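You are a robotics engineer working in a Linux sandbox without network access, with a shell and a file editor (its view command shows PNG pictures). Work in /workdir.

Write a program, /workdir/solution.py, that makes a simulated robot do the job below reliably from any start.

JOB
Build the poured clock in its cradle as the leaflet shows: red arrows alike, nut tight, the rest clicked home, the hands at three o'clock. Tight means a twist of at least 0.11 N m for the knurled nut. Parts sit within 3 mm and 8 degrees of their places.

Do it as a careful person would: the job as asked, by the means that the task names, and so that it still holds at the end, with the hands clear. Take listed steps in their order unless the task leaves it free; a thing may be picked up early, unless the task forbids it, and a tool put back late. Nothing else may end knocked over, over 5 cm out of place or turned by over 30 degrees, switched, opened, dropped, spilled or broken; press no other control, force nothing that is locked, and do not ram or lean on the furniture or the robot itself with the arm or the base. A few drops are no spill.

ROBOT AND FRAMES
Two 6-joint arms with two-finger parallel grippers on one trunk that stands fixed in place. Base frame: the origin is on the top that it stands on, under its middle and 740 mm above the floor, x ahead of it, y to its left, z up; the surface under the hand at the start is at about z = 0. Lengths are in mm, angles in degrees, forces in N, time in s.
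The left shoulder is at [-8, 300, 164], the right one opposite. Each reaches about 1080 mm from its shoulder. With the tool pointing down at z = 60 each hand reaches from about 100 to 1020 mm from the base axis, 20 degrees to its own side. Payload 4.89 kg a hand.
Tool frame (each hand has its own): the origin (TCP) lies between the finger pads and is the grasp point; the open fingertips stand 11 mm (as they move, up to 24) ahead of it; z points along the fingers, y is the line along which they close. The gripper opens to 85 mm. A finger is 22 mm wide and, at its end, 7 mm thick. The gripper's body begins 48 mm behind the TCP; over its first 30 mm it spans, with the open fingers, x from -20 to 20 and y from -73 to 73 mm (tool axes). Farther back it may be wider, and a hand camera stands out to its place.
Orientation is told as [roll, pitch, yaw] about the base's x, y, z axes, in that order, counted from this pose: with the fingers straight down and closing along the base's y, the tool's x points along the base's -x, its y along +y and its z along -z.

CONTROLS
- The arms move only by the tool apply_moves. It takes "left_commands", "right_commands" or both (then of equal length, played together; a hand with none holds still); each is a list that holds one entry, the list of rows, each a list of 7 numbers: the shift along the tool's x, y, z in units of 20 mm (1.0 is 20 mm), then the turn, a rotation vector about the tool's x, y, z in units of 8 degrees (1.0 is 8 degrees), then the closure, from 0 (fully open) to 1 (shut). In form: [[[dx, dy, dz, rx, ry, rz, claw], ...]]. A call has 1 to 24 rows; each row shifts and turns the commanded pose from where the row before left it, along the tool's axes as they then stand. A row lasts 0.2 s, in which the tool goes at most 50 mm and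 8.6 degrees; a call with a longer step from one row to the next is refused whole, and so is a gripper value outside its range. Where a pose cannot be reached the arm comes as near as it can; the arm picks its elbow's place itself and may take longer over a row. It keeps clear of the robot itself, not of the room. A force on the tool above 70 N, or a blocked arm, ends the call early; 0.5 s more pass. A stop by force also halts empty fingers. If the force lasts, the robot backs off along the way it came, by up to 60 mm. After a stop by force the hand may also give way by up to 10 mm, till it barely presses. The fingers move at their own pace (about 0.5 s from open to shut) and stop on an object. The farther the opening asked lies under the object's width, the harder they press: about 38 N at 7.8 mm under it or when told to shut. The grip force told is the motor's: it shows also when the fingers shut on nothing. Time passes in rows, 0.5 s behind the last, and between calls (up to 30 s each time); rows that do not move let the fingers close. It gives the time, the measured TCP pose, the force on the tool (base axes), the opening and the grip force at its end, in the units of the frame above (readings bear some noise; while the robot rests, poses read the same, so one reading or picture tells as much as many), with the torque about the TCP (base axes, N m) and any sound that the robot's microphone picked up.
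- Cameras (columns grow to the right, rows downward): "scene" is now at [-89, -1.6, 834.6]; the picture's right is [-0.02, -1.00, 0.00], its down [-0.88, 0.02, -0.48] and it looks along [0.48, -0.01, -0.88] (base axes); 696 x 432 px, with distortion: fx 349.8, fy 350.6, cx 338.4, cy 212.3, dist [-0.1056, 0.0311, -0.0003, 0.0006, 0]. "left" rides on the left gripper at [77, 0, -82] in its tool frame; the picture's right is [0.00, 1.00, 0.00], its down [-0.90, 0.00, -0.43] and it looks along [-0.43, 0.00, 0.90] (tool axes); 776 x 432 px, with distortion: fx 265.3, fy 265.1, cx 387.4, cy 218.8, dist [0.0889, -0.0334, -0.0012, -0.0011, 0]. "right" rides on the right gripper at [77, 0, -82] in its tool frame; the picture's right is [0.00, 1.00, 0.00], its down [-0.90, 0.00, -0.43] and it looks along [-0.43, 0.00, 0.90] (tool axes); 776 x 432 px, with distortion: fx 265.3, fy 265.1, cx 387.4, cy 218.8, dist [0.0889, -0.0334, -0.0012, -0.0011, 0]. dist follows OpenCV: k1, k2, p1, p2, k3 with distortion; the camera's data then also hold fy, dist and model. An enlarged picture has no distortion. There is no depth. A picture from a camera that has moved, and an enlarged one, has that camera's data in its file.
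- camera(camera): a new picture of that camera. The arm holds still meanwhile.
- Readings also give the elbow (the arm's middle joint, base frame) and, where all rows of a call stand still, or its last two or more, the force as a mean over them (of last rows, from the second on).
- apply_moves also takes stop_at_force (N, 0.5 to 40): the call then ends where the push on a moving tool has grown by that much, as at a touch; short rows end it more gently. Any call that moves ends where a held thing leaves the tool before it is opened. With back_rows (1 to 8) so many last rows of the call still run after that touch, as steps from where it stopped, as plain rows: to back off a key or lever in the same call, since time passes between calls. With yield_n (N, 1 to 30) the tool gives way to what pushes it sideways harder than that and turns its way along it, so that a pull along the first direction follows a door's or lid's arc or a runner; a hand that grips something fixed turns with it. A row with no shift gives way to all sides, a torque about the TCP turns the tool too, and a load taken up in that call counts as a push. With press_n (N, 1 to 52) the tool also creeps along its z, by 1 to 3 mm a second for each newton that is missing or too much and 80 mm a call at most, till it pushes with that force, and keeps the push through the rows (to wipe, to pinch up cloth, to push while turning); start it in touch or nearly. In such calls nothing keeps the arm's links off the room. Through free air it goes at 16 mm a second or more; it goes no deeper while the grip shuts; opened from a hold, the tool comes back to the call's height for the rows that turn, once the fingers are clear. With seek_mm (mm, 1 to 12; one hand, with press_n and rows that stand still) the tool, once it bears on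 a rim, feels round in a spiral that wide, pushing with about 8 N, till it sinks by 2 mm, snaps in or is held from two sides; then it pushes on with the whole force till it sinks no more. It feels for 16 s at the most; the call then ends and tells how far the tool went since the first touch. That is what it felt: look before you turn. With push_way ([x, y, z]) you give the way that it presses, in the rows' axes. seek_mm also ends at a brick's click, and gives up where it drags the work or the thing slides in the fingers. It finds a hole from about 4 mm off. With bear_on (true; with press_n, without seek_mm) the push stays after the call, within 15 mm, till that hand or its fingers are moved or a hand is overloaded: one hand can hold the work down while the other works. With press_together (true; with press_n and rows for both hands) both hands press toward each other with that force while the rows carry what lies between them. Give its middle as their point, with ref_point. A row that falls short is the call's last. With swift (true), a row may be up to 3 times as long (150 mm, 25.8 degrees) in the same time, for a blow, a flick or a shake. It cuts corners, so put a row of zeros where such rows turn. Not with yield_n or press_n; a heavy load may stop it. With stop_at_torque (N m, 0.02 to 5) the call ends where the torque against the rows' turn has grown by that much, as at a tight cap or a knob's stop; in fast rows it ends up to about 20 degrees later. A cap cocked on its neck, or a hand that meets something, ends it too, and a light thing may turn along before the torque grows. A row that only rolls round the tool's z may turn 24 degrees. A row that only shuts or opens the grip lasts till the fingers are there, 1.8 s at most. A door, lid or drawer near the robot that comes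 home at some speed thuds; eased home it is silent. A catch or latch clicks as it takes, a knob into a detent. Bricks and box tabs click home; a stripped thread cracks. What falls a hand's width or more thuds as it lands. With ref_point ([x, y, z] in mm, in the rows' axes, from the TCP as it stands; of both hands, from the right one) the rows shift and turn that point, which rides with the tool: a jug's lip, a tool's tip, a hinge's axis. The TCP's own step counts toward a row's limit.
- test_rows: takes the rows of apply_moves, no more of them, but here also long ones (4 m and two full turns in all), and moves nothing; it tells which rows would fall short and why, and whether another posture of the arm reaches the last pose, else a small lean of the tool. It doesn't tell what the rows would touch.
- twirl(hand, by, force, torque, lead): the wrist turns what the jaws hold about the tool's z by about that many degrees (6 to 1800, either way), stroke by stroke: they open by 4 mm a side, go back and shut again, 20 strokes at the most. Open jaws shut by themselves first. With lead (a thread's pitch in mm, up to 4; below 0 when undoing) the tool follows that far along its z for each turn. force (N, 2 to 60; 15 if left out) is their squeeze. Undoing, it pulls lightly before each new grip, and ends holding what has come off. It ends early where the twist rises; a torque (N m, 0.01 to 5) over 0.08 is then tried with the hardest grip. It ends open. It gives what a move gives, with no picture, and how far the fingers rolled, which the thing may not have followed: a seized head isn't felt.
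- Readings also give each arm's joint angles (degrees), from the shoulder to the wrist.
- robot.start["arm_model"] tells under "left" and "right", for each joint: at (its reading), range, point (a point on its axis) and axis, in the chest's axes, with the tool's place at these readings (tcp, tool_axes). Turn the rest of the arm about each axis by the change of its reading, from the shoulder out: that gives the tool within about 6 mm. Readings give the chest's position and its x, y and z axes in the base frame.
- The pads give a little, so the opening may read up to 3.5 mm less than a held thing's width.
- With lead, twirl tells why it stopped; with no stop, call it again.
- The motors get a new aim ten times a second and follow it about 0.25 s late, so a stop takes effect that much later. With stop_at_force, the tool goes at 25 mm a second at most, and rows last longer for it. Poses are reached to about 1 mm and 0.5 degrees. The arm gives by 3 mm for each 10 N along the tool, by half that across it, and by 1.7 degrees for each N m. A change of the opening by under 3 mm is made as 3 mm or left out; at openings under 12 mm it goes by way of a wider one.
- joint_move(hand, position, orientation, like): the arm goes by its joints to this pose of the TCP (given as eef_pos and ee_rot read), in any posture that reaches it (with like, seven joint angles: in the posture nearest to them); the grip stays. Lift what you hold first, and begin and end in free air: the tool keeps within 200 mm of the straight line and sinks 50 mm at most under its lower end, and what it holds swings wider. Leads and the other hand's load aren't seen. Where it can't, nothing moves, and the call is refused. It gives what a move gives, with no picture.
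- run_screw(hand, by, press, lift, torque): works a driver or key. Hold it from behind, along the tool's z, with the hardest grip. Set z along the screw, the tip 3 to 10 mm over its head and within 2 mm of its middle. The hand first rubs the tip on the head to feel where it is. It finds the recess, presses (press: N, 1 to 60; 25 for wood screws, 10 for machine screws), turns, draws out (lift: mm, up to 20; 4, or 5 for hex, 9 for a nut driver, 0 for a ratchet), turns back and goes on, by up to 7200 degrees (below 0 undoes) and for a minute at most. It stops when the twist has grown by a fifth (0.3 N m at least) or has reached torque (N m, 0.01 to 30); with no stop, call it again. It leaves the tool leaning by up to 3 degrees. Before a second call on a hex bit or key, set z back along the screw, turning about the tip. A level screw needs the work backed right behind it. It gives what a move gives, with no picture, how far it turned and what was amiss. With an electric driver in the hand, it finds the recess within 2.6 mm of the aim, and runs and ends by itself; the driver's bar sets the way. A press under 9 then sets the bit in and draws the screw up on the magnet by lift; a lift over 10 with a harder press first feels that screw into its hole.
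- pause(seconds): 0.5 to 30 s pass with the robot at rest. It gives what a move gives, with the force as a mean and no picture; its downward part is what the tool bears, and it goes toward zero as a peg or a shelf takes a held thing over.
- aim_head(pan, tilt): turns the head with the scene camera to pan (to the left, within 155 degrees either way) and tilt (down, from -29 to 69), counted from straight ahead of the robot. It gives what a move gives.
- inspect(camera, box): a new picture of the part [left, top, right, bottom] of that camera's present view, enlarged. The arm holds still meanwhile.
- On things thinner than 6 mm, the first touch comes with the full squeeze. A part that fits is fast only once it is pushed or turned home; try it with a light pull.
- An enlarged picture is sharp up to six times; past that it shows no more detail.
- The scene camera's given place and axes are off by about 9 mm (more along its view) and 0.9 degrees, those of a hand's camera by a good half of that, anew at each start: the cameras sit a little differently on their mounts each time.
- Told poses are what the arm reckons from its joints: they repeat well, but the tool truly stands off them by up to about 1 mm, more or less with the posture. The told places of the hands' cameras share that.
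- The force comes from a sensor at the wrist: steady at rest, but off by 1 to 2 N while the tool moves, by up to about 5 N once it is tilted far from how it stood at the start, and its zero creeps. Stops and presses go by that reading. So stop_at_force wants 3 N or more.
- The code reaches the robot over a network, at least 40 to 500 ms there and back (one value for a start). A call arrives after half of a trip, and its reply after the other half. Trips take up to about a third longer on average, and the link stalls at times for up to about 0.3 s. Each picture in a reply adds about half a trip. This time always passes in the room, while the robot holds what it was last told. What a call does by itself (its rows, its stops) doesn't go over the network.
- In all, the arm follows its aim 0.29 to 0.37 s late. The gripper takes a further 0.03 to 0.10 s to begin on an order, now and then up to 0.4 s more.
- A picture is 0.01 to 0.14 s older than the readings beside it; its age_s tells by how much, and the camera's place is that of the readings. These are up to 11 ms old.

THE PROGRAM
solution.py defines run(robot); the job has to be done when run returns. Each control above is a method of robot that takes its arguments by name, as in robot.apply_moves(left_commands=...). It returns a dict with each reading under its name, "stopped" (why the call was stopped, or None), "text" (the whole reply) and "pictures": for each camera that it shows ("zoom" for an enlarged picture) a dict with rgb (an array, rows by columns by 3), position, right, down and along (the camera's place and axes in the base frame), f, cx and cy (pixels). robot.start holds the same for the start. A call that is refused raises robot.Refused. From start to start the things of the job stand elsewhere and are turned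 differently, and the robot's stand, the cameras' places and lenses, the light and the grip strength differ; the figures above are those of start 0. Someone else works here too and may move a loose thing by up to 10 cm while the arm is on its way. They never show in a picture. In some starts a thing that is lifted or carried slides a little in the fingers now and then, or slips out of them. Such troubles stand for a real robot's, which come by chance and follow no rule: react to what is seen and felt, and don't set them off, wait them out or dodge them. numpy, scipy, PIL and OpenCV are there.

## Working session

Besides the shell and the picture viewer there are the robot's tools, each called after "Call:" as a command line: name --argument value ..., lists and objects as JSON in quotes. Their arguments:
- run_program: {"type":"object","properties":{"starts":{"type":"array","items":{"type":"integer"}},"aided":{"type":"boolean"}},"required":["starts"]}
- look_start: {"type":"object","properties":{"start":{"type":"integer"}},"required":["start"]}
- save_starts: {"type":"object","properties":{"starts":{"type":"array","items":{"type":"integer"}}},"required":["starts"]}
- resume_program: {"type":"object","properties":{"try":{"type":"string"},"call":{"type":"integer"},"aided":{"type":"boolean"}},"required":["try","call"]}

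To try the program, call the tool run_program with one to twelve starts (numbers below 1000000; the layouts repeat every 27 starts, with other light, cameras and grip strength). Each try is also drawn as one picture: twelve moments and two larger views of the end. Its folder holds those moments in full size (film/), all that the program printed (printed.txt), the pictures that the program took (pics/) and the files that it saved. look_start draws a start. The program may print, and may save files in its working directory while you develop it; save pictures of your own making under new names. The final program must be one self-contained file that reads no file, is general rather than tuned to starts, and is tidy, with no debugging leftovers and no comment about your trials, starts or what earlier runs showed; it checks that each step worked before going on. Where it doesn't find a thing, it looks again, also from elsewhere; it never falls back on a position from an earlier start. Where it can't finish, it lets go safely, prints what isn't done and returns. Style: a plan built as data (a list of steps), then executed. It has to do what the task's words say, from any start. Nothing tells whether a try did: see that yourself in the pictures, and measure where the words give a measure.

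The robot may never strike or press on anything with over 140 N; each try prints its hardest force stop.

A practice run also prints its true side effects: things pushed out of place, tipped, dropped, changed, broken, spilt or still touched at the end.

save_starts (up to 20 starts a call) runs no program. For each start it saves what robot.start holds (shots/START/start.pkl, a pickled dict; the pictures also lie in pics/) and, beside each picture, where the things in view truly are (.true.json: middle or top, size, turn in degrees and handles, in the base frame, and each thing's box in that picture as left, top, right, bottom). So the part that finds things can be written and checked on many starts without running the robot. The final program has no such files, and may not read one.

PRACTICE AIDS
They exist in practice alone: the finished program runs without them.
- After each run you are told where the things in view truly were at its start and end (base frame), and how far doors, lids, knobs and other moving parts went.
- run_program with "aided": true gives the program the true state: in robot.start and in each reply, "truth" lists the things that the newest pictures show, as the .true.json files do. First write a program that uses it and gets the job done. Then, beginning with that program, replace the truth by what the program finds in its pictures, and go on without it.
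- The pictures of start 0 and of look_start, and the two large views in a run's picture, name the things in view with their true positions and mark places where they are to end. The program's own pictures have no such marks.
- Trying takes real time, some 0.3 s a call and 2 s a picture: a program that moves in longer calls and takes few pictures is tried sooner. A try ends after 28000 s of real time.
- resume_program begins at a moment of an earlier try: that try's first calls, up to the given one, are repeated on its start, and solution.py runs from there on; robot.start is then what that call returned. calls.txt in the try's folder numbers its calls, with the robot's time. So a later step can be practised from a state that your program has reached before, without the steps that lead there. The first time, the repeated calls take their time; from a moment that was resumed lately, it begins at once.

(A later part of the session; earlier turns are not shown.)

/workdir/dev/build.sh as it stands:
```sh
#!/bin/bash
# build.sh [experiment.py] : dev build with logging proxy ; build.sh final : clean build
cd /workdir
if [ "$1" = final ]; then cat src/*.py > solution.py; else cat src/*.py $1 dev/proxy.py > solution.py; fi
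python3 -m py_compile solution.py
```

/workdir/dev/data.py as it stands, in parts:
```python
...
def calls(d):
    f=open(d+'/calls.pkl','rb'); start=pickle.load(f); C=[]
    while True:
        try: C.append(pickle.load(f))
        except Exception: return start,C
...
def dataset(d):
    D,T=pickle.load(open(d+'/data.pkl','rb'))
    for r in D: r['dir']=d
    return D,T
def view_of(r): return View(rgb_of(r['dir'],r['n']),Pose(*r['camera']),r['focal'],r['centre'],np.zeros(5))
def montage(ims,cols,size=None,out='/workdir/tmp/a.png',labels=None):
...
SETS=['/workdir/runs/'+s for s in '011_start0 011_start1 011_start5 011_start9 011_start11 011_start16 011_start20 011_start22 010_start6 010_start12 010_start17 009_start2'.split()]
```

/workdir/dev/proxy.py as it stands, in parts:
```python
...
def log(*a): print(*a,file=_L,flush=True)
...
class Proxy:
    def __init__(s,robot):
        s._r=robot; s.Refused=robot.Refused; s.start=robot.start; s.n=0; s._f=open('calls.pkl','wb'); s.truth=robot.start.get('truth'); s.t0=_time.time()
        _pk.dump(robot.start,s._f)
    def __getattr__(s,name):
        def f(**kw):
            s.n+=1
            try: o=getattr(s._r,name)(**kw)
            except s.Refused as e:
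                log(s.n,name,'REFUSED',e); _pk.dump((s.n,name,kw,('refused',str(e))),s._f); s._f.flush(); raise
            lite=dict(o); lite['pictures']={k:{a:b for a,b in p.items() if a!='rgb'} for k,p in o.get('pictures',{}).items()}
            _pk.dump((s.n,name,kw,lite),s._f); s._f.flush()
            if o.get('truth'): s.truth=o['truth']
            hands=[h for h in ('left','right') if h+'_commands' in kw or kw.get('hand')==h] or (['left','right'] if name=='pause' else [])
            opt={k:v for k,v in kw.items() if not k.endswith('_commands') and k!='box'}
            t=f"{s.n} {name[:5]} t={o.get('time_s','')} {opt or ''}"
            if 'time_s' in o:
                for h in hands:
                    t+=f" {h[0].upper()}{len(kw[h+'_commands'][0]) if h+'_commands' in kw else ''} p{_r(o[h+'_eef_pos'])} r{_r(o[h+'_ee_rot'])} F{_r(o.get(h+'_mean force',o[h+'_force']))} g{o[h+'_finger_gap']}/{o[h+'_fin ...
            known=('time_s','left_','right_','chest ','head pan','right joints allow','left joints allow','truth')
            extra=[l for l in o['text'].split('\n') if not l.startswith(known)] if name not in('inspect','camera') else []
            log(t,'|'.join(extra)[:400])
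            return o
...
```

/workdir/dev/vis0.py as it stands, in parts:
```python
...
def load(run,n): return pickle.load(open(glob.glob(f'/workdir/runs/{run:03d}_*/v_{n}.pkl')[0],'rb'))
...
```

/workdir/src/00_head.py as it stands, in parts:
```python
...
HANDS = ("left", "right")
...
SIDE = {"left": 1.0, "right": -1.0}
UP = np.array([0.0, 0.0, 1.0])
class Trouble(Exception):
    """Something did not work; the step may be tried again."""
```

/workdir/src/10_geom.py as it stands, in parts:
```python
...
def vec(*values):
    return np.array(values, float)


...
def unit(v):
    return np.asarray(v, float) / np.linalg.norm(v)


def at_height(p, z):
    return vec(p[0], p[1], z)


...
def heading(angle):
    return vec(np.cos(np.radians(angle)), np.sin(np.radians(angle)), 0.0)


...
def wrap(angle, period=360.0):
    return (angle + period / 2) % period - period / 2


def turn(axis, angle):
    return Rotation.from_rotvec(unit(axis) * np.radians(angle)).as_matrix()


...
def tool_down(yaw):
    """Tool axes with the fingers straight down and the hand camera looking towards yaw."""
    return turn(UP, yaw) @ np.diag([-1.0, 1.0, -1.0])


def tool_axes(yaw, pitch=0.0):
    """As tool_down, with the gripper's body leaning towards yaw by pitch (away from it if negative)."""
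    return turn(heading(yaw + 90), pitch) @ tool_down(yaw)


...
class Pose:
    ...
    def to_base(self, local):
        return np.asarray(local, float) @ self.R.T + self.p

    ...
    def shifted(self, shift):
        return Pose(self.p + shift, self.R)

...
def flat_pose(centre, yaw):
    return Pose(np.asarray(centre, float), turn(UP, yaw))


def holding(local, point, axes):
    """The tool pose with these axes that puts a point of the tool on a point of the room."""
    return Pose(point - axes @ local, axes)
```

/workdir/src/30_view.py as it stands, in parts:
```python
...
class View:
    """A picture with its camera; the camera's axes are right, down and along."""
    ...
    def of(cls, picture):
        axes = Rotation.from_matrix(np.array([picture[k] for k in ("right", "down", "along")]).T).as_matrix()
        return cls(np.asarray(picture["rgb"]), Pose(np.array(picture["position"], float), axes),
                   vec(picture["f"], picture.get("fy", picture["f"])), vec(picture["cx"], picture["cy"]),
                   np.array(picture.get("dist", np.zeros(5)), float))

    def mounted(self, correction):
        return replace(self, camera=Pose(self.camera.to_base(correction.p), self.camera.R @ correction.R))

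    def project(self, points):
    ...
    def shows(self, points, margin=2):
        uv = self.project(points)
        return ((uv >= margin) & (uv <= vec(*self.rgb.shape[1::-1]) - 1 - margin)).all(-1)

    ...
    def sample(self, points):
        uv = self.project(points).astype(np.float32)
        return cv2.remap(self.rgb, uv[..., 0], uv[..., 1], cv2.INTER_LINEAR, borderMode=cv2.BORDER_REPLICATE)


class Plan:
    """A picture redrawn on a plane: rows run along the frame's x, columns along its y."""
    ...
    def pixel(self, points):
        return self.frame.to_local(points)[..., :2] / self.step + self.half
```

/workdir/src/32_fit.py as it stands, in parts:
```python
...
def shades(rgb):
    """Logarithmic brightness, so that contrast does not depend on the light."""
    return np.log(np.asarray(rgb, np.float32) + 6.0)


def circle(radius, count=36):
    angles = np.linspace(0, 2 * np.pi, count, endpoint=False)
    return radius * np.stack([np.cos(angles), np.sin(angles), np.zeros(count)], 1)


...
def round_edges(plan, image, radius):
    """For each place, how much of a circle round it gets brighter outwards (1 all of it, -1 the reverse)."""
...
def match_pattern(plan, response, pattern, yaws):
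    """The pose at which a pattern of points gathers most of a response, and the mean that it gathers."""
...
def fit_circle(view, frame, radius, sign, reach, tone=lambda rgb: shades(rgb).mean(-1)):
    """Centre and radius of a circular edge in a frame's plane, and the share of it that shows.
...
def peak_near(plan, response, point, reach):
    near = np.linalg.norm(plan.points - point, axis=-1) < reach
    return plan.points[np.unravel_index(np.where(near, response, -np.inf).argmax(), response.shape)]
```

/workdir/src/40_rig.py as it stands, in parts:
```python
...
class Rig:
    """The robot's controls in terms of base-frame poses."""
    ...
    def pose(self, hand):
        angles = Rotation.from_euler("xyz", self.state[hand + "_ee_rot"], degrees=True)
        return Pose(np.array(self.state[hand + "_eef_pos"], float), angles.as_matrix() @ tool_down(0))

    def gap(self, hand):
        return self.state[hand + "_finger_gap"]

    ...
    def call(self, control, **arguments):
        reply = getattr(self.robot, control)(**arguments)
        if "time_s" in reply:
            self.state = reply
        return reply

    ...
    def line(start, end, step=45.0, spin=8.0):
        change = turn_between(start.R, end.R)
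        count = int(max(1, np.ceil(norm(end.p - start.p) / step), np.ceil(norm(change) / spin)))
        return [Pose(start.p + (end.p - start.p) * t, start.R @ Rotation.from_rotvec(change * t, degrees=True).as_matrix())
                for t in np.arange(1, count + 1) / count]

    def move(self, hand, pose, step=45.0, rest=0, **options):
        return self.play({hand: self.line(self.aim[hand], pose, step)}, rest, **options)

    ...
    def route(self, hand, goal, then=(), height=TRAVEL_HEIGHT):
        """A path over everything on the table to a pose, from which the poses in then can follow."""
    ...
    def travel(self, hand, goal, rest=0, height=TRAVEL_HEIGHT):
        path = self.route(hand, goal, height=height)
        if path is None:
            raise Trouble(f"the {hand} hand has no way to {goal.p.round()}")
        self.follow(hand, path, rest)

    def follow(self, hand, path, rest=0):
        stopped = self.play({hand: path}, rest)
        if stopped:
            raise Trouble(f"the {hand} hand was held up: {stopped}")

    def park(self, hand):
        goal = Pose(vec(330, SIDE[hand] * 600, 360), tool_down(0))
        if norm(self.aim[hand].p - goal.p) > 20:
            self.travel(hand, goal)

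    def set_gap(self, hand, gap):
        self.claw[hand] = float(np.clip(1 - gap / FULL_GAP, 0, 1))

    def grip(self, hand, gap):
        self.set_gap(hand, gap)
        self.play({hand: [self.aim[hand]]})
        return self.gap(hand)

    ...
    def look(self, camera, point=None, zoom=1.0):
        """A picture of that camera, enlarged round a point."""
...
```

```bash
cd /workdir; cat > src/34_find.py <<'E'
# ---------------------------------------------------------------- finding the fixtures

def rack_in(view, around, half, step):
    """Rough pose of the rack's top from its grid of holes, and the places where the holes show."""
    plan = Plan(view, around, half, step)
    response = round_edges(plan, shades(plan.rgb).mean(-1), RACK_HOLE_RADIUS)
    rack, score = match_pattern(plan, cv2.dilate(response, np.ones((5, 5))), RACK_HOLES, range(-20, 21, 2))
    if score < 0.55:
        return None, []
    return rack, [peak_near(plan, response, hole, 7) for hole in rack.to_base(RACK_HOLES)]


def rack_sighting(view, rack):
    """The rack's holes that a picture shows clearly: their places on the rack and in the picture."""
    found, holes = rack_in(view, rack, (85, 105), 0.7)
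    if found is None:
        return None
    fits = [fit_circle(view, Pose(hole, found.R), RACK_HOLE_RADIUS, 1, 1.6) for hole in holes]
    clear = [i for i, (_, radius, share) in enumerate(fits) if share > 0.7 and abs(radius - RACK_HOLE_RADIUS) < 0.45]
    if len(clear) < 7:
        return None
    return RACK_HOLES[clear], view.project(np.array([fits[i][0] for i in clear]))


def adjust_mounts(sightings, rack):
    """Solves for how the hand cameras truly sit, and for the rack's pose, from sightings of its holes."""
    def mounts(x):
        return {h: Pose(m[:3], Rotation.from_rotvec(m[3:], degrees=True).as_matrix())
                for h, m in zip(HANDS, x[:12].reshape(2, 6))}

    def misfit(x):
        placed, mount, slack = flat_pose(x[12:15], x[15]), mounts(x), x[16:].reshape(-1, 3)
        errors = [x[:12] / np.tile([4, 4, 7, 0.45, 0.45, 0.45], 2), [(x[14] - RACK_TOP) / 0.5], x[16:] / 0.3]
        for (hand, view, holes, pixels), shift in zip(sightings, slack):
            errors.append((view.mounted(mount[hand]).project(placed.to_base(holes) + shift) - pixels).ravel() / 0.25)
        return np.concatenate(errors)

    fit = least_squares(misfit, np.r_[np.zeros(12), rack.p, rack.yaw, np.zeros(3 * len(sightings))], loss="soft_l1")
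    if np.median(np.abs(fit.fun)) > 1.5:
        raise Trouble("the views of the rack do not agree")
    return mounts(fit.x), flat_pose(fit.x[12:15], fit.x[15])


E
cat > src/05_const.py <<'E'
FULL_GAP = 85.2
TRAVEL_HEIGHT = 145.0

RACK_TOP = 14.0
RACK_HOLE_RADIUS = 3.5
RACK_HOLES = np.array([(x, y, 0.0) for x in (-40, 0, 40) for y in (-60, -20, 20, 60)])


E
cat >> dev/data.py <<'E'
def calib(d):
    f=d+'/calib.pkl'
    if not os.path.exists(f):
        D,T=dataset(d)
        v=view_of([r for r in D if r['tag']=='scene2'][0])
        rack,_=rack_in(v,flat_pose(vec(300,-100,14),0),(220,380),1.4)
        S=[]
        for r in D:
            if r['tag']=='rack':
                v=view_of(r); s=rack_sighting(v,rack)
                if s: S.append((r['cam'],v,*s))
        m,rack=adjust_mounts(S,rack)
        pickle.dump(({h:(m[h].p,m[h].R) for h in m},rack.p,rack.yaw,len(S)),open(f,'wb'))
    m,p,yaw,n=pickle.load(open(f,'rb'))
    return {h:Pose(*m[h]) for h in m},flat_pose(p,yaw)
def cview(r): return view_of(r).mounted(calib(r['dir'])[0][r['cam']])
def tool_of(r):
    C=[c for c in calls(r['dir'])[1] if c[0]<=r['n'] and isinstance(c[3],dict) and 'time_s' in c[3]][-1][3]; h=r['cam']
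    return Pose(np.array(C[h+'_eef_pos'],float),Rotation.from_euler('xyz',C[h+'_ee_rot'],degrees=True).as_matrix()@tool_down(0))
def draw(im,uv,col=(255,0,255),closed=True,th=1):
    cv2.polylines(im,[np.round(np.asarray(uv)*16).astype(np.int32).reshape(-1,1,2)],closed,col,th,cv2.LINE_AA,4)
np.set_printoptions(suppress=True,linewidth=200,precision=2)
E
cat > tmp/t.py <<'E'
exec(open('/workdir/dev/data.py').read())
ims=[]
for d in SETS:
    D,T=dataset(d); m,rack=calib(d)
    print(d[-10:],rack.p,round(rack.yaw,2),[r['gap'] for r in D if r['tag']=='fingers'])
    for r in D:
        if r['tag']=='fingers' and len(ims)<12:
            v=cview(r); P=tool_of(r); g=r['gap']
            # ortho on the plane x=+11 of the tool
            fr=Pose(P.to_base(vec(11,0,10)),P.R@np.array([[0,0,-1],[0,1,0],[1,0,0.]]))
            pl=Plan(v,fr,(20,26),0.1); im=np.clip(pl.rgb*1.8,0,255).astype(np.uint8)
            tip=11+np.sqrt(57.5**2-(g/2-5.7)**2)-44
            for s in (1,-1):
                pts=P.to_base([(11,s*g/2,tip-37.5),(11,s*g/2,tip),(11,s*(g/2+7),tip),(11,s*(g/2+7),tip-37.5)])
                draw(im,pl.pixel(pts)[:,::-1])
            ims.append(im)
montage(ims,4,(390,300))
E
python3 tmp/t.py
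```

```text
011_start0 [ 264.52 -209.59   13.91] -0.07 [19.9, 19.9]
011_start1 [ 315.2  -109.81   14.01] 0.25 [20.5, 20.5]
011_start5 [ 314.9  -259.91   13.94] -0.04 [19.6, 20.0]
011_start9 [ 315.2  -210.15   13.89] 0.34 [20.3, 20.3]
11_start11 [ 314.5  -110.     13.79] -0.01 [20.3, 20.3]
11_start16 [315.02 -10.22  13.91] 0.26 [19.7, 19.7]
11_start20 [ 214.96 -209.42   13.88] 0.03 [19.6, 20.5]
11_start22 [314.66 -10.06  13.91] 0.04 [19.6, 20.0]
010_start6 [ 264.72 -160.12   13.88] -0.08 [19.7, 20.5]
10_start12 [ 265.17 -159.92   13.89] -0.19 [19.6, 20.0]
10_start17 [ 314.54 -260.41   13.86] -0.03 [20.5, 20.5]
009_start2 [ 314.99 -159.67   13.74] -0.34 [20.3, 20.0]
```

View /workdir/tmp/a.png

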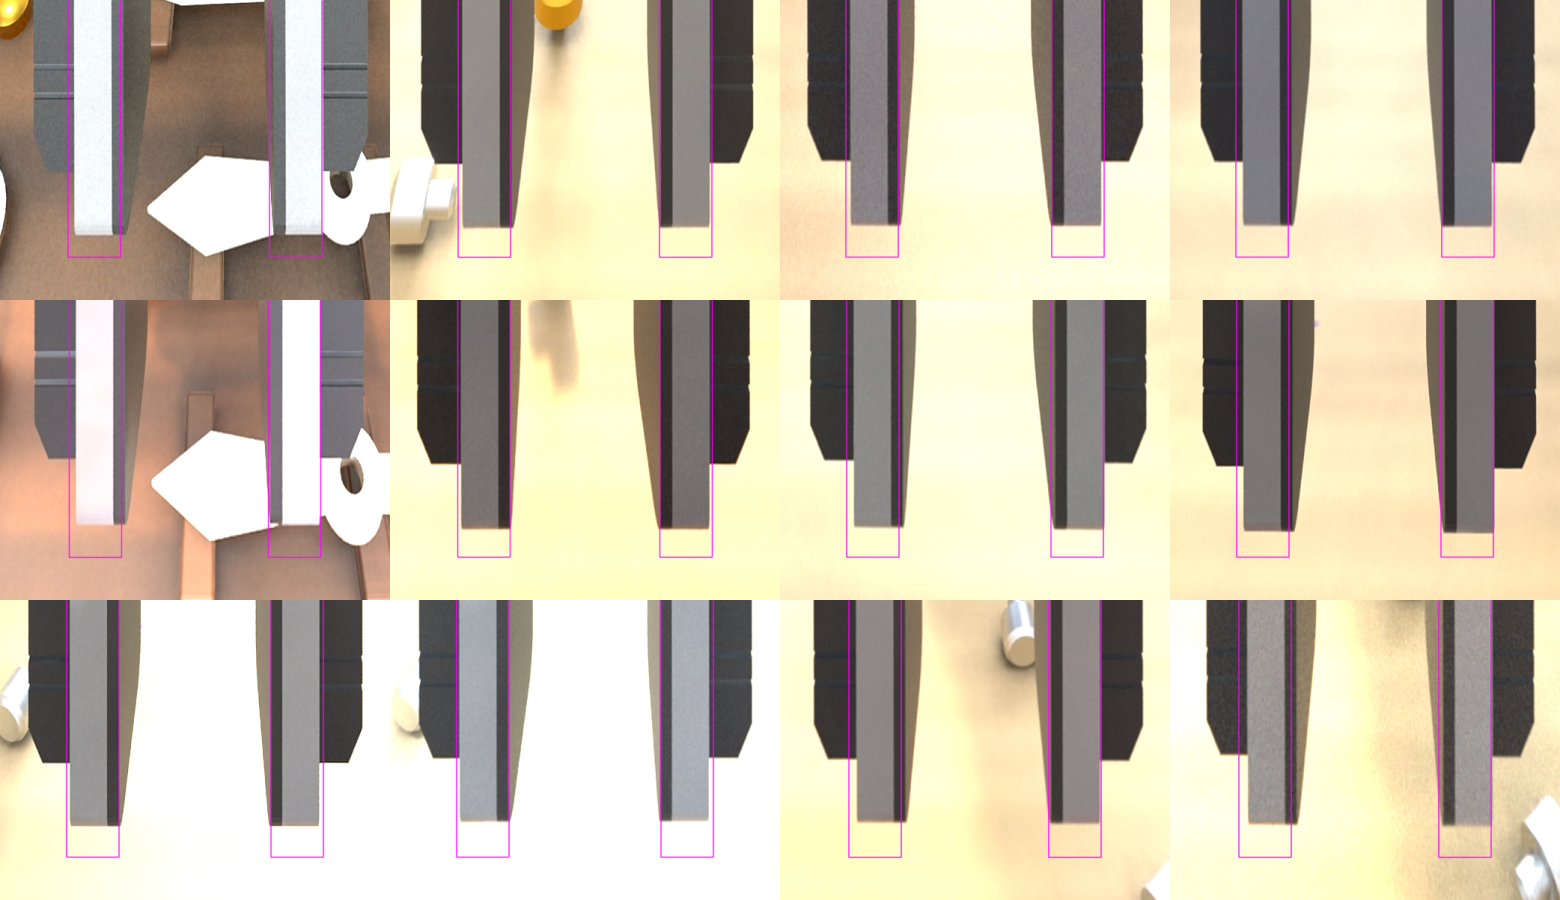

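```bash
cd /workdir; cat > tmp/t.py <<'E'
exec(open('/workdir/dev/data.py').read())
ims=[]
for d in SETS[1:3]:
    D,T=dataset(d); m,rack=calib(d)
    c=rack.to_base(vec(45,220,-14))
    for r in D:
        if r['tag']=='cradle':
            v=cview(r); im=v.rgb.copy()
            draw(im,v.project(c+circle(104,72)+vec(0,0,9)))
            for z in (60,):
                for k in range(6): draw(im,v.project(c+88*heading(-15+60*k)+circle(5)+vec(0,0,z)),(0,255,0))
            draw(im,v.project(c+vec(0,0,50)+34*vec([1,1,0],[1,-1,0],[-1,-1,0],[-1,1,0])),(255,255,0))
            ims.append(im)
montage(ims,2)
E
python3 tmp/t.py
```

```text
(no output)
```

View /workdir/tmp/a.png

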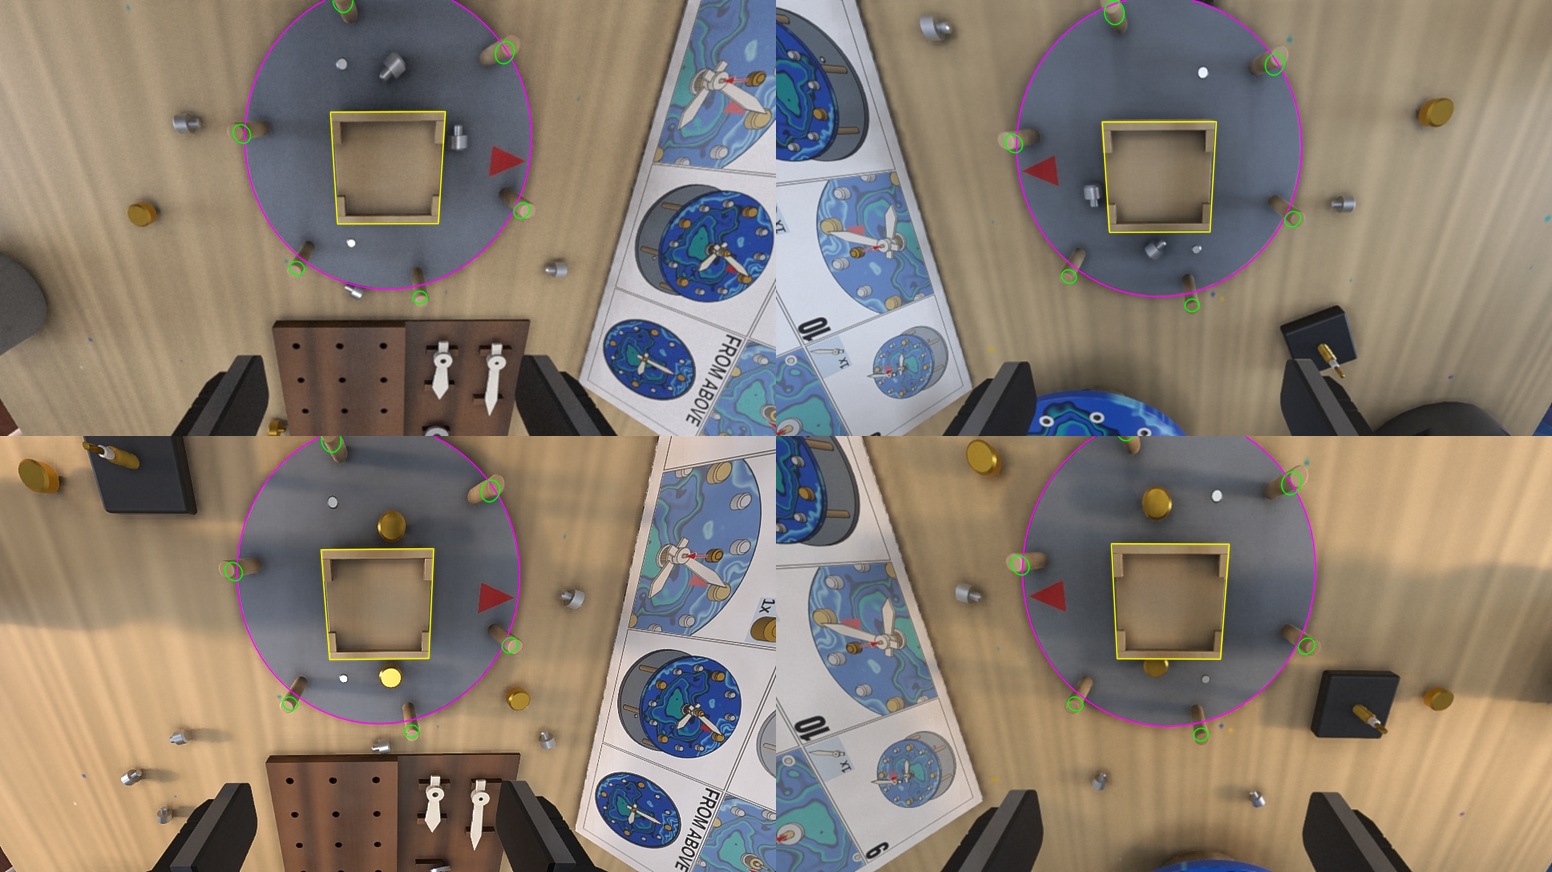

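```bash
cd /workdir; cat > tmp/t.py <<'E'
exec(open('/workdir/dev/data.py').read())
ims=[]
d=SETS[2]
D,T=dataset(d); m,rack=calib(d)
c=vec(360,-40,0)
V=[cview(r) for r in D if r['tag']=='cradle']
for z in (50,40):
  for v in V:
    pl=Plan(v,flat_pose(c+vec(0,0,z),180),45,0.15); im=np.clip(pl.rgb*1.4,0,255).astype(np.uint8)
    for k in range(-40,41,10):
        for j in range(-40,41,10):
            q=pl.pixel(c+vec(k,j,z)); cv2.circle(im,(int(round(q[1])),int(round(q[0]))),1,(255,0,255),-1)
    ims.append(im)
montage(ims,2,(600,600))
# post tops by stereo
for d in SETS[:6]:
    D,T=dataset(d); m,rack=calib(d); c=np.round(rack.to_base(vec(45,220,-14))/10)*10
    V=[cview(r) for r in D if r['tag']=='cradle']
    print([ (lambda f:(f[0]-c,round(f[1],2),round(f[2],2)))(fit_circle(v,flat_pose(c+vec(0,0,9),0),104,1,3,lambda rgb:shades(rgb)[...,0]-shades(rgb)[...,2])) for v in V])
E
python3 tmp/t.py
```

```text
[(array([0.29, 1.4 , 9.  ]), np.float64(103.54), np.float64(0.75)), (array([-0.71,  0.28,  9.  ]), np.float64(103.84), np.float64(0.83))]
[(array([-0.39,  1.13,  9.  ]), np.float64(103.8), np.float64(0.79)), (array([-0.12, -0.88,  9.  ]), np.float64(103.65), np.float64(0.88))]
[(array([0.18, 0.74, 9.  ]), np.float64(103.74), np.float64(0.79)), (array([-0.37, -0.26,  9.  ]), np.float64(103.94), np.float64(0.77))]
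[(array([0.16, 0.46, 9.  ]), np.float64(103.78), np.float64(0.9)), (array([ 0.14, -0.69,  9.  ]), np.float64(103.68), np.float64(0.77))]
[(array([-0.43,  0.59,  9.  ]), np.float64(103.63), np.float64(0.81)), (array([-0.45, -0.29,  9.  ]), np.float64(103.7), np.float64(0.81))]
[(array([-0.27,  0.45,  9.  ]), np.float64(103.78), np.float64(0.83)), (array([-0.  , -0.31,  9.  ]), np.float64(103.97), np.float64(0.69))]
```

View /workdir/tmp/a.png

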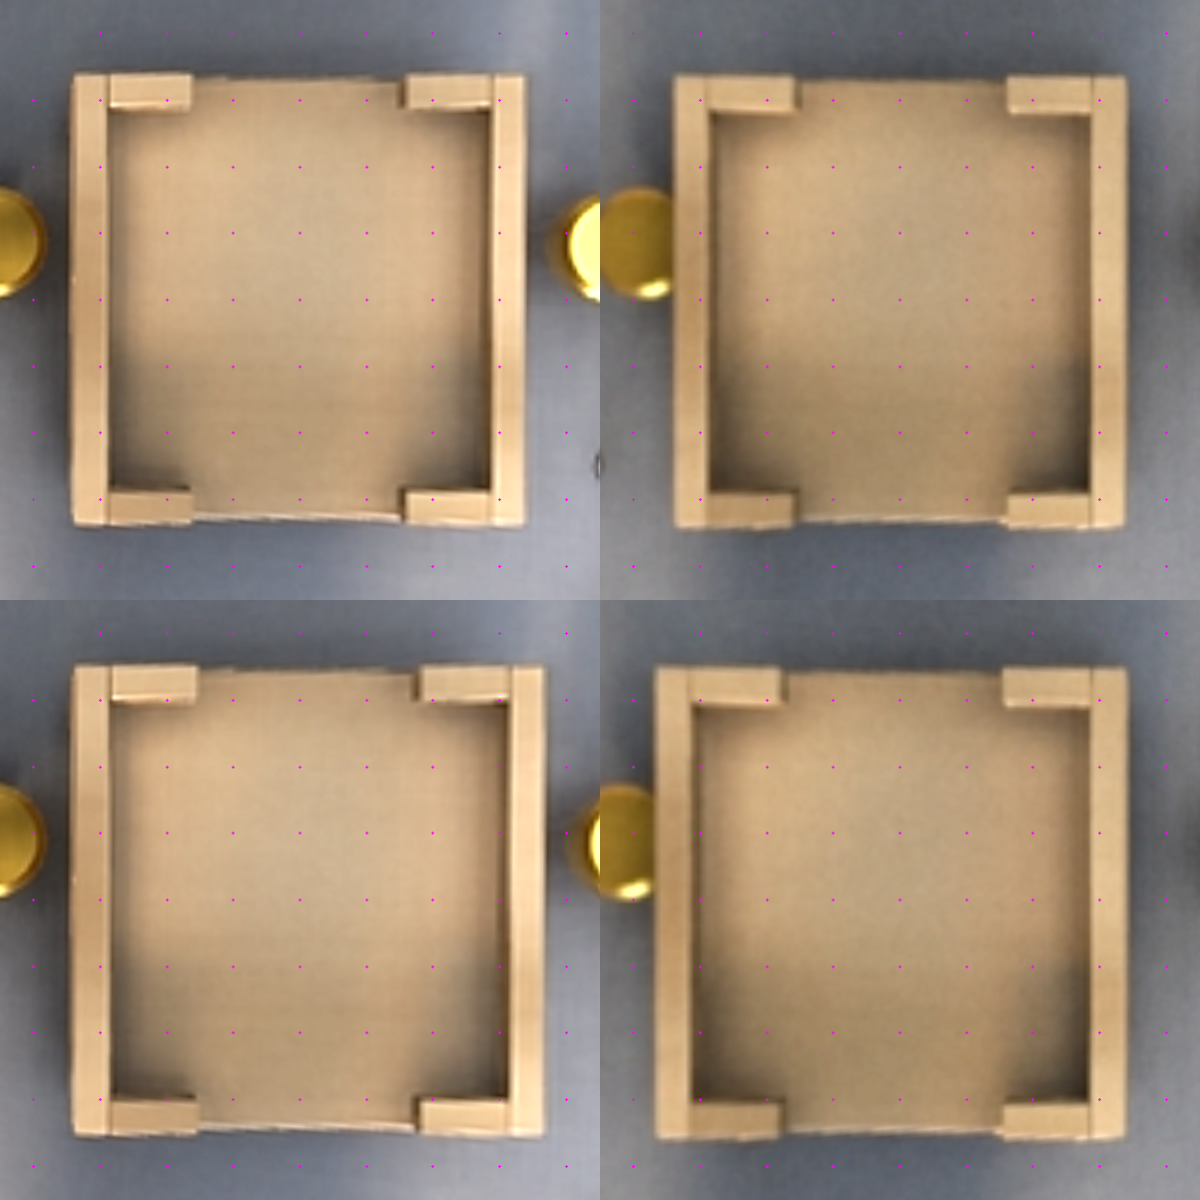

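```bash
cd /workdir
cat > dev/x0.py <<'E'
# ---- experiment helpers
def tip_ahead(gap): return float(np.sqrt(57.5**2-(gap/2-5.7)**2)-33)
def calibrate(rig):
    for h in HANDS: rig.park(h)
    rig.call('aim_head',pan=0,tilt=64)
    rig.lens['scene']=View.of(rig.call('camera',camera='scene')['pictures']['scene'])
    rack,_=rack_in(rig.look('scene',vec(330,-50,0),1.8),flat_pose(vec(300,-100,14),0),(220,380),1.4)
    S=[]
    for h in HANDS:
        rig.set_gap(h,FULL_GAP); s=SIDE[h]
        for yaw,pitch,z in ((90,0,175),(0,0,150),(0,20,180),(-90,0,175),(-180,0,150)):
            P=holding(vec(45,0,z-40),rack.p,tool_axes(yaw*s,pitch))
            path=rig.route(h,P)
            if not path: continue
            rig.follow(h,path,2)
            v=rig.look(h,rack.p,1.7); x=rack_sighting(v,rack)
            if x: S.append((h,v,*x))
        rig.park(h)
    m,rack=adjust_mounts(S,rack); rig.correction.update(m)
    log('RACK',rack.p,rack.yaw,len(S))
    return rack
def truth(robot,name):
    return [t for t in robot.known.values() if t['name']==name]
def snap(rig,tag,cam,point=None,zoom=1.0):
    v=rig.look(cam,point,zoom); log('SNAP',tag,rig.robot.n)
    cv2.imwrite(f'snap_{rig.robot.n:03d}_{tag}.jpg',v.rgb[:,:,::-1])
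    _pk.dump((v.rgb,v.camera.p,v.camera.R,v.focal,v.centre,{h:(rig.pose(h).p,rig.pose(h).R,rig.gap(h)) for h in HANDS}),open(f'snap_{rig.robot.n:03d}_{tag}.pkl','wb'))
    return v
def checkpoint(rig,**kw):
    r=rig.robot; rig.robot=None
    def enc(o):
        if isinstance(o,(Pose,View,Arm,Rig)) : return ('@',type(o).__name__,enc(o.__dict__))
        if isinstance(o,dict): return {k:enc(v) for k,v in o.items()}
        if isinstance(o,list): return [enc(v) for v in o]
        return o
    _pk.dump(enc(dict(rig=rig,known=r.known,**kw)),open(f'cp_{r.n}.pkl','wb')); rig.robot=r; log('CHECKPOINT',r.n)
def restore(robot,path):
    def dec(o):
        if isinstance(o,tuple) and len(o)==3 and isinstance(o[0],str) and o[0]=='@':
            c=globals()[o[1]]; x=c.__new__(c); x.__dict__.update(dec(o[2])); return x
        if isinstance(o,dict): return {k:dec(v) for k,v in o.items()}
        if isinstance(o,list): return [dec(v) for v in o]
        return o
    d=dec(_pk.load(open(path,'rb'))); d['rig'].robot=robot; robot.known=d['known']; robot.n=int(path.split('_')[-1][:-4])
    return d
E
python3 - <<'E'
s=open('/workdir/dev/proxy.py').read()
s=s.replace("s.t0=_time.time()\n","s.t0=_time.time()\n        s.known={(t['name'],tuple(t['centre'])):t for t in s.truth or []}\n")
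s=s.replace("if o.get('truth'): s.truth=o['truth']","if o.get('truth'): s.truth=o['truth']; s.known.update({(t['name'],tuple(t['centre'])):t for t in s.truth})")
open('/workdir/dev/proxy.py','w').write(s)
E
cat > dev/e7.py <<'E'
def run(robot):
    rig=Rig(robot); rack=calibrate(rig)
    cr=flat_pose(rack.to_base(vec(45,220,-14)),rack.yaw); cr.p[2]=0
    checkpoint(rig,cr=cr,rack=rack)
    t=truth(robot,'clock movement')[0]; c=vec(*t['centre'][:2],0); h='left'
    yaw=wrap(t['yaw'],90)
    rig.set_gap(h,72)
    G=Pose(at_height(c,3+tip_ahead(56)),tool_down(yaw))
    rig.travel(h,G.shifted(UP*90),rest=2); snap(rig,'mov',h,c+UP*20,2.2)
    rig.move(h,G.shifted(UP*20)); rig.move(h,G,stop_at_force=8)
    rig.grip(h,0); snap(rig,'movheld',h,c+UP*20,1.5)
    N=Pose(at_height(cr.p,G.p[2]+40),tool_down(cr.yaw-90))
    rig.travel(h,N.shifted(UP*16),rest=2); snap(rig,'over',h,cr.p+UP*55,1.5)
    log(rig.move(h,N.shifted(-UP*6),step=3,stop_at_force=6))
    rig.call('pause',seconds=0.5)
    rig.grip(h,70); rig.move(h,N.shifted(UP*90),rest=2); snap(rig,'placed',h,cr.p+UP*55,2.2)
    rig.travel(h,Pose(at_height(cr.p,150),tool_axes(cr.yaw,35)).shifted(vec(20,0,0)),rest=2); snap(rig,'placed2',h,cr.p+UP*65,3)
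    rig.park(h)
    checkpoint(rig,cr=cr,rack=rack)
E
sed -i 's#cat src/\*.py $1 dev/proxy.py#cat src/*.py "$@" dev/proxy.py#' dev/build.sh; dev/build.sh dev/x0.py dev/e7.py
```

```text
(no output)
```

Call:
run_program --starts '[0]' --aided true

```text
start 0: the program ran to its end; ended at 80 s after 64 calls; force stops 0; side effects: none; picture: runs/012_start0/film.png
truly, at the start (base frame, mm): clock movement middle [157.0, 144.0, 28.0], turned -74.0 degrees; poured clock face middle [344.0, 283.0, 65.0], turned -11.0 degrees; dial washer middle [360.0, -265.0, 14.0], turned -90.0 degrees; knurled nut middle [352.0, -312.0, 4.0], turned -61.0 degrees; large hour marker middle [408.0, -332.0, 8.0], turned -133.0 degrees; large hour marker middle [106.0, 6.0, 8.0], turned 92.0 degrees; large hour marker middle [109.0, -186.0, 8.0], turned -10.0 degrees; large hour marker middle [306.0, -119.0, 8.0], turned 106.0 degrees; small hour marker middle [52.0, -119.0, 7.0], turned -35.0 degrees; small hour marker middle [297.0, -48.0, 16.0], turned -110.0 degrees; small hour marker middle [158.0, -154.0, 7.0], turned -91.0 degrees; small hour marker middle [191.0, -95.0, 7.0], turned 126.0 degrees; small hour marker middle [362.0, -397.0, 7.0], turned 146.0 degrees; small hour marker middle [461.0, -187.0, 7.0], turned -142.0 degrees; small hour marker middle [457.0, -31.0, 7.0], turned 172.0 degrees; small hour marker middle [306.0, -367.0, 7.0], turned 0.0 degrees
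truly, at the end (base frame, mm): clock movement middle [310.0, 10.0, 72.0], turned -180.0 degrees; poured clock face middle [344.0, 283.0, 65.0], turned -11.0 degrees; dial washer middle [360.0, -265.0, 14.0], turned -90.0 degrees; knurled nut middle [352.0, -312.0, 4.0], turned -61.0 degrees; large hour marker middle [408.0, -332.0, 8.0], turned -133.0 degrees; large hour marker middle [106.0, 6.0, 8.0], turned 92.0 degrees; large hour marker middle [109.0, -186.0, 8.0], turned -10.0 degrees; large hour marker middle [306.0, -119.0, 8.0], turned 106.0 degrees; small hour marker middle [52.0, -119.0, 7.0], turned -35.0 degrees; small hour marker middle [297.0, -48.0, 16.0], turned -110.0 degrees; small hour marker middle [158.0, -154.0, 7.0], turned -91.0 degrees; small hour marker middle [191.0, -95.0, 7.0], turned 126.0 degrees; small hour marker middle [362.0, -397.0, 7.0], turned 146.0 degrees; small hour marker middle [461.0, -187.0, 7.0], turned -142.0 degrees; small hour marker middle [457.0, -31.0, 7.0], turned 172.0 degrees; small hour marker middle [306.0, -367.0, 7.0], turned 0.0 degrees
real 77 s
```

```bash
cd /workdir; cat > dev/snaps.py <<'E'
import sys
exec(open('/workdir/dev/data.py').read())
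d=sys.argv[1]; pat=sys.argv[2] if len(sys.argv)>2 else ''; cols=int(sys.argv[3]) if len(sys.argv)>3 else 3
import re
F=[f for f in sorted(glob.glob(d+'/snap_*.jpg')) if re.search(pat,os.path.basename(f))]
w=1500//cols
montage([cv2.imread(f)[:,:,::-1] for f in F],cols,(w,int(w*436/776)),labels=[os.path.basename(f)[5:-4] for f in F])
E
python3 dev/snaps.py runs/012_start0; tail -n 26 runs/012_start0/log.txt | cut -c1-220; head -5 runs/012_start0/calls.txt; tail -3 runs/012_start0/calls.txt
```

```text
46 apply t=55.7  L16 p[157.4 143.5 113.4] r[0.1 0.2 15.7] F[0.4 -0.3 0.7] g72.5/0 
47 inspe t= {'camera': 'left'} 
SNAP mov 47
48 apply t=57.0  L2 p[157.2 143.8 44.0] r[0.2 0.2 15.7] F[0.2 -0.6 1.6] g72.5/0 
49 apply t=58.6 {'stop_at_force': 8} L1 p[157.4 143.7 23.5] r[0.2 0.2 15.7] F[0.4 0.1 0.6] g72.5/0 
50 apply t=60.5  L1 p[157.4 143.6 23.5] r[0.1 0.2 16.0] F[0.1 0.1 0.8] g55.9/38 
51 inspe t= {'camera': 'left'} 
SNAP movheld 51
52 test_ t=  every row is in reach
53 apply t=65.7  L21 p[310.5 10.1 79.1] r[0.0 0.0 -89.9] F[0.5 0.0 -0.1] g55.9/39 
54 inspe t= {'camera': 'left'} 
SNAP over 54
55 apply t=67.8 {'stop_at_force': 6} L8 p[310.7 10.0 67.5] r[0.0 0.0 -89.9] F[0.7 0.2 1.9] g55.9/38 stopped in row 7 (left hand): the force on the tool changed by as much as was asked; the commanded pose now lies on the 
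stopped in row 7 (left hand): the force on the tool changed by as much as was asked; the commanded pose now lies on the row's line, as far along as the tool got
56 pause t=68.8 {'seconds': 0.5} L p[310.7 10.1 67.5] r[0.0 0.0 -89.9] F[0.6 0.1 1.5] g55.9/37 R p[329.9 -600.2 359.3] r[0.0 -0.2 -0.1] F[-0.2 0.7 0.3] g85.2/0 
57 apply t=70.0  L1 p[310.7 10.1 67.5] r[0.0 0.0 -89.9] F[0.5 0.2 1.1] g70.1/0 
58 apply t=71.6  L4 p[309.8 11.1 152.7] r[0.0 0.0 -89.9] F[-0.2 0.3 0.9] g70.1/0 
59 inspe t= {'camera': 'left'} 
SNAP placed 59
60 test_ t=  every row is in reach
61 apply t=76.2  L18 p[329.6 10.5 149.7] r[-0.1 35.2 -0.4] F[-0.3 -0.1 -0.6] g70.1/0 
62 inspe t= {'camera': 'left'} 
SNAP placed2 62
63 test_ t=  every row is in reach
64 apply t=80.3  L15 p[332.2 600.2 360.0] r[-0.2 0.2 -0.5] F[0.2 0.2 1.0] g69.6/0 
CHECKPOINT 64
1 0.1 s test_rows
2 4.1 s apply_moves
3 4.2 s test_rows
4 6.0 s apply_moves
5 7.1 s aim_head
62 76.3 s inspect
63 76.5 s test_rows
64 80.3 s apply_moves
```

View /workdir/tmp/a.png

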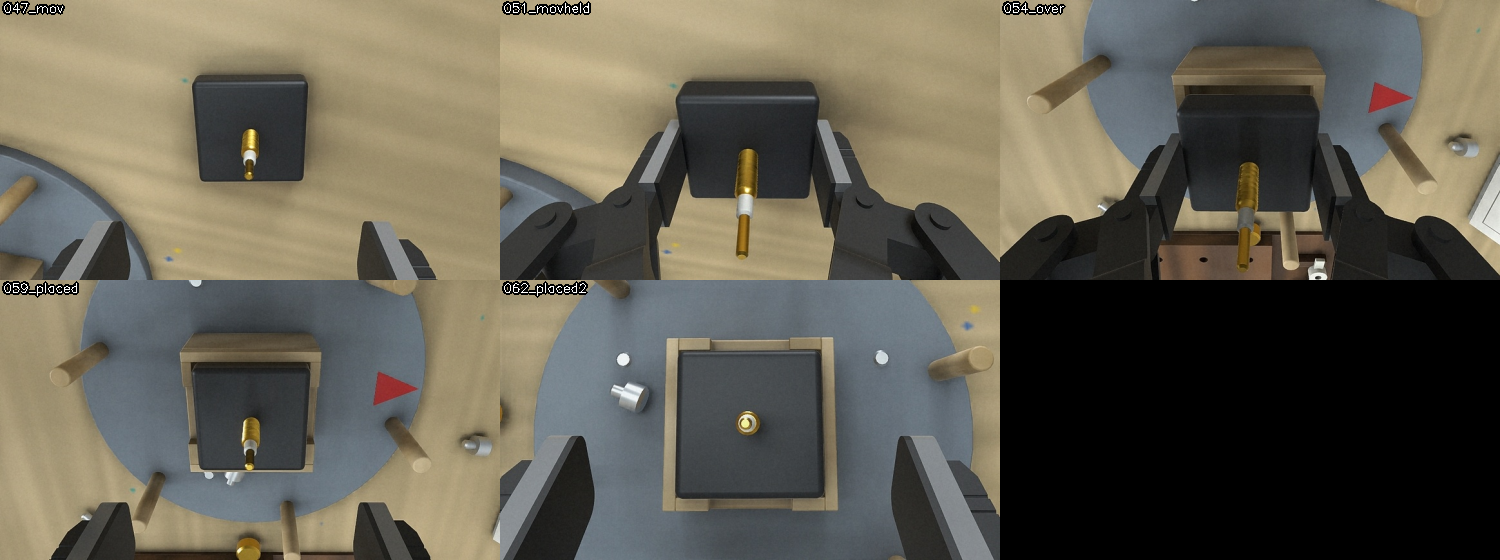

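```bash
cd /workdir; cat >> dev/data.py <<'E'
def snapv(d,pat):
    f=sorted(glob.glob(f'{d}/snap_*{pat}.pkl'))[0]; rgb,p,R,fo,ce,H=pickle.load(open(f,'rb'))
    return View(rgb,Pose(p,R),fo,ce,np.zeros(5)),{h:(Pose(*H[h][:2]),H[h][2]) for h in H}
def side_plan(v,c,half,step,gain=1.3,grid=5):
    n=unit(at_height(v.camera.p-c,0)); fr=Pose(c,np.stack([-UP,np.cross(n,-UP),n],1))
    pl=Plan(v,fr,half,step); im=np.clip(pl.rgb*gain,0,255).astype(np.uint8)
    for z in range(-50,150,1):
        r=int(round(pl.pixel(at_height(c,z))[0]))
        cv2.line(im,(0,r),(14 if z%grid==0 else 6,r),(255,0,255),1)
        if z%grid==0: cv2.putText(im,str(z),(16,r+4),0,0.4,(255,0,255),1)
    return pl,im
E
cat > tmp/t.py <<'E'
exec(open('/workdir/dev/data.py').read())
ims=[]
for pat,c,z0 in (('movheld',vec(157.3,143.7,0),0),('_placed',vec(310,10,0),44)):
    v,H=snapv('runs/012_start0',pat)
    pl,im=side_plan(v,c+UP*(z0+36),(30,14),0.1)
    for r,z in ((4,16),(4,34),(2.75,34),(2.75,43),(1.75,43),(1.75,56.5)):
        draw(im,pl.pixel(v.project(c+circle(r)+UP*(z+z0))[:,[0,0,0]]*0+np.array([ (lambda p:v.camera.p+(p-v.camera.p)*((pl.frame.p-v.camera.p)@pl.frame.R[:,2])/((p-v.camera.p)@pl.frame.R[:,2]))(p) for p in c+circle(r)+UP*(z+z0)]))[:,::-1],(0,255,0))
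    ims.append(im)
montage(ims,2)
E
python3 tmp/t.py
```

```text
(no output)
```

View /workdir/tmp/a.png

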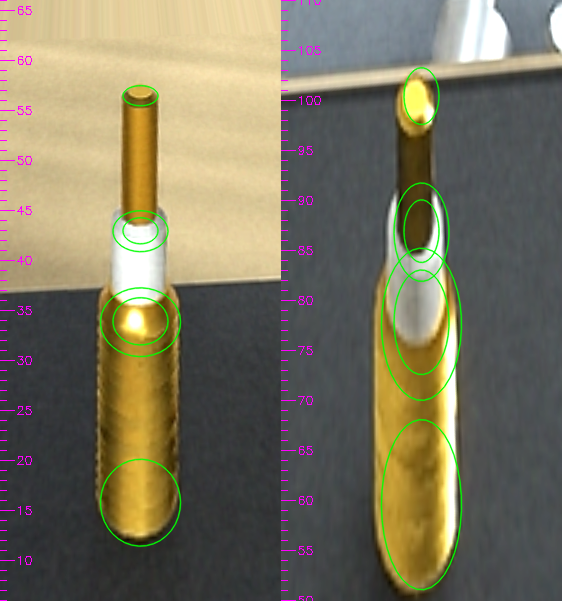

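```bash
cd /workdir
cat >> src/05_const.py <<'E'
FACE_RADIUS, FACE_THICKNESS, FACE_TOP = 100.0, 9.0, 69.0
RING_RADIUS, SOCKET_RADIUS = 5.7, 3.2
SOCKETS = 80.0 * np.array([(np.cos(a), -np.sin(a), 0.0) for a in np.radians(np.arange(0, 360, 30))])


E
cat >> src/34_find.py <<'E'
def redness(rgb):
    tone = shades(rgb)
    return tone[..., 0] - np.maximum(tone[..., 1], tone[..., 2])


def ring_tone(rgb):
    return shades(rgb)[..., 0]


def face_in(view, around, half, step=1.0):
    """Rough pose of the face's top from its ring of sockets, up to a twelfth of a turn."""
    plan = Plan(view, around, half, step)
    tone = ring_tone(plan.rgb)
    response = np.minimum(-round_edges(plan, tone, RING_RADIUS), round_edges(plan, tone, SOCKET_RADIUS) + 0.3)
    face, score = match_pattern(plan, cv2.dilate(np.clip(response, 0, 1), np.ones((3, 3))), SOCKETS, np.arange(-15, 15, 1.5))
    return face if score > 0.25 else None


def face_from_rings(views, face, level=True):
    """Refines the face's pose on the white rings that the pictures show; tells how many it used."""
    seen = []
    for view in views:
        plan = Plan(view, face, 95, 0.6)
        response = -round_edges(plan, ring_tone(plan.rgb), RING_RADIUS)
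        for socket in SOCKETS:
            start = Pose(peak_near(plan, response, face.to_base(socket), 5), face.R)
            centre, radius, share = fit_circle(view, start, RING_RADIUS, -1, 1.3, ring_tone)
            if share > 0.6 and abs(radius - RING_RADIUS) < 0.5:
                seen.append((view, socket, view.project(centre)))
    if len(seen) < 3:
        return face, 0

    def moved(x):
        return Pose(face.p + x[:3], Rotation.from_rotvec(x[3:], degrees=True).as_matrix() @ face.R)

    def misfit(x):
        pose = moved(x)
        slack = vec(50, 50, 0.4, 0.2, 0.2, 50) if level else vec(50, 50, 5, 3, 3, 50)
        return np.concatenate([x / slack] + [(view.project(pose.to_base(socket)) - pixel) / 0.5 for view, socket, pixel in seen])

    fit = least_squares(misfit, np.zeros(6), loss="soft_l1")
    return moved(fit.x), len(seen)


def by_arrow(view, face):
    """The face's pose turned so that its x runs along the red arrow, or None if the arrow does not show."""
    inside = vec([50, 0, 0], [54, 0, 0], [58, 0, 0], [62, 0, 0], [50, 4, 0], [50, -4, 0], [54, 3, 0], [54, -3, 0])
    poses = [Pose(face.p, face.R @ turn(UP, angle)) for angle in range(0, 360, 30)]
    points = np.array([pose.to_base(inside) for pose in poses])
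    red = np.median(redness(view.sample(points)) * view.shows(points), axis=1)
    order = np.argsort(-red)
    return poses[order[0]] if red[order[0]] > 0.1 and red[order[0]] > red[order[1]] + 0.1 else None


E
cat > tmp/t.py <<'E'
exec(open('/workdir/dev/data.py').read())
import time
ims=[]
for d in SETS:
    D,T=dataset(d); t=[t for t in T if t['name']=='poured clock face'][0]
    for r in D:
        if r['tag']=='face':
            v=cview(r); t0=time.time()
            f=face_in(v,flat_pose(vec(*t['centre'][:2],69)+vec(20,-30,0),0),180)
            if f is None: print('none'); continue
            f,n=face_from_rings([v],f); g,_=face_from_rings([v],f,False); f2=by_arrow(v,f)
            print(d[-10:],n,f.p-vec(*t['centre'][:2],69),f2 and round(wrap(f2.yaw-90-t['yaw']),1),'free',g.p-f.p,g.R[:2,2]*57,round(time.time()-t0,2))
            im=v.rgb.copy()
            for s in SOCKETS: draw(im,v.project(f.to_base(s+circle(5.7))))
            draw(im,v.project(f.to_base(circle(100,90))))
            ims.append(im)
montage(ims[:6],3,(520,292))
E
python3 tmp/t.py
```

```text
011_start0 12 [-0.55  1.18  0.05] -0.3 free [ 0.02 -0.01  0.02] [ 0.07 -0.02] 0.39
011_start1 5 [-0.95  0.16  0.13] 0.3 free [0.08 0.06 0.31] [0.22 0.29] 0.36
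011_start5 12 [-0.22  0.56  0.07] -0.0 free [0.02 0.02 0.09] [0.15 0.08] 0.37
011_start9 8 [-0.11 -0.73  0.05] 0.2 free [0.01 0.08 0.03] [-0.02  0.3 ] 0.36
11_start11 12 [-0.66 -0.43  0.06] -0.2 free [0.02 0.   0.05] [0.15 0.03] 0.35
11_start16 5 [-0.05 -0.62  0.06] 0.6 free [0.07 0.1  0.16] [0.36 0.37] 0.36
11_start20 8 [ 0.65 -0.32  0.26] 0.5 free [0.03 0.05 0.11] [0.01 0.37] 0.39
11_start22 5 [ 0.07 -0.35  0.1 ] -0.2 free [-0.07  0.06 -0.07] [0.05 0.27] 0.37
010_start6 11 [ 0.23 -0.79  0.03] -0.1 free [-0.03  0.04  0.03] [-0.16  0.2 ] 0.38
10_start12 3 [ 0.   -0.12  0.02] 0.1 free [-0.13  0.12 -0.29] [-0.18  0.52] 0.37
10_start17 12 [-0.11 -0.41  0.19] -0.0 free [-0.01  0.02  0.09] [-0.02  0.09] 0.35
009_start2 4 [0.14 0.05 0.13] -0.9 free [0.15 0.08 0.48] [0.43 0.04] 0.37
009_start2 4 [0.21 0.36 0.07] -0.8 free [-0.13  0.09  0.7 ] [ 0.04 -0.44] 0.37
```

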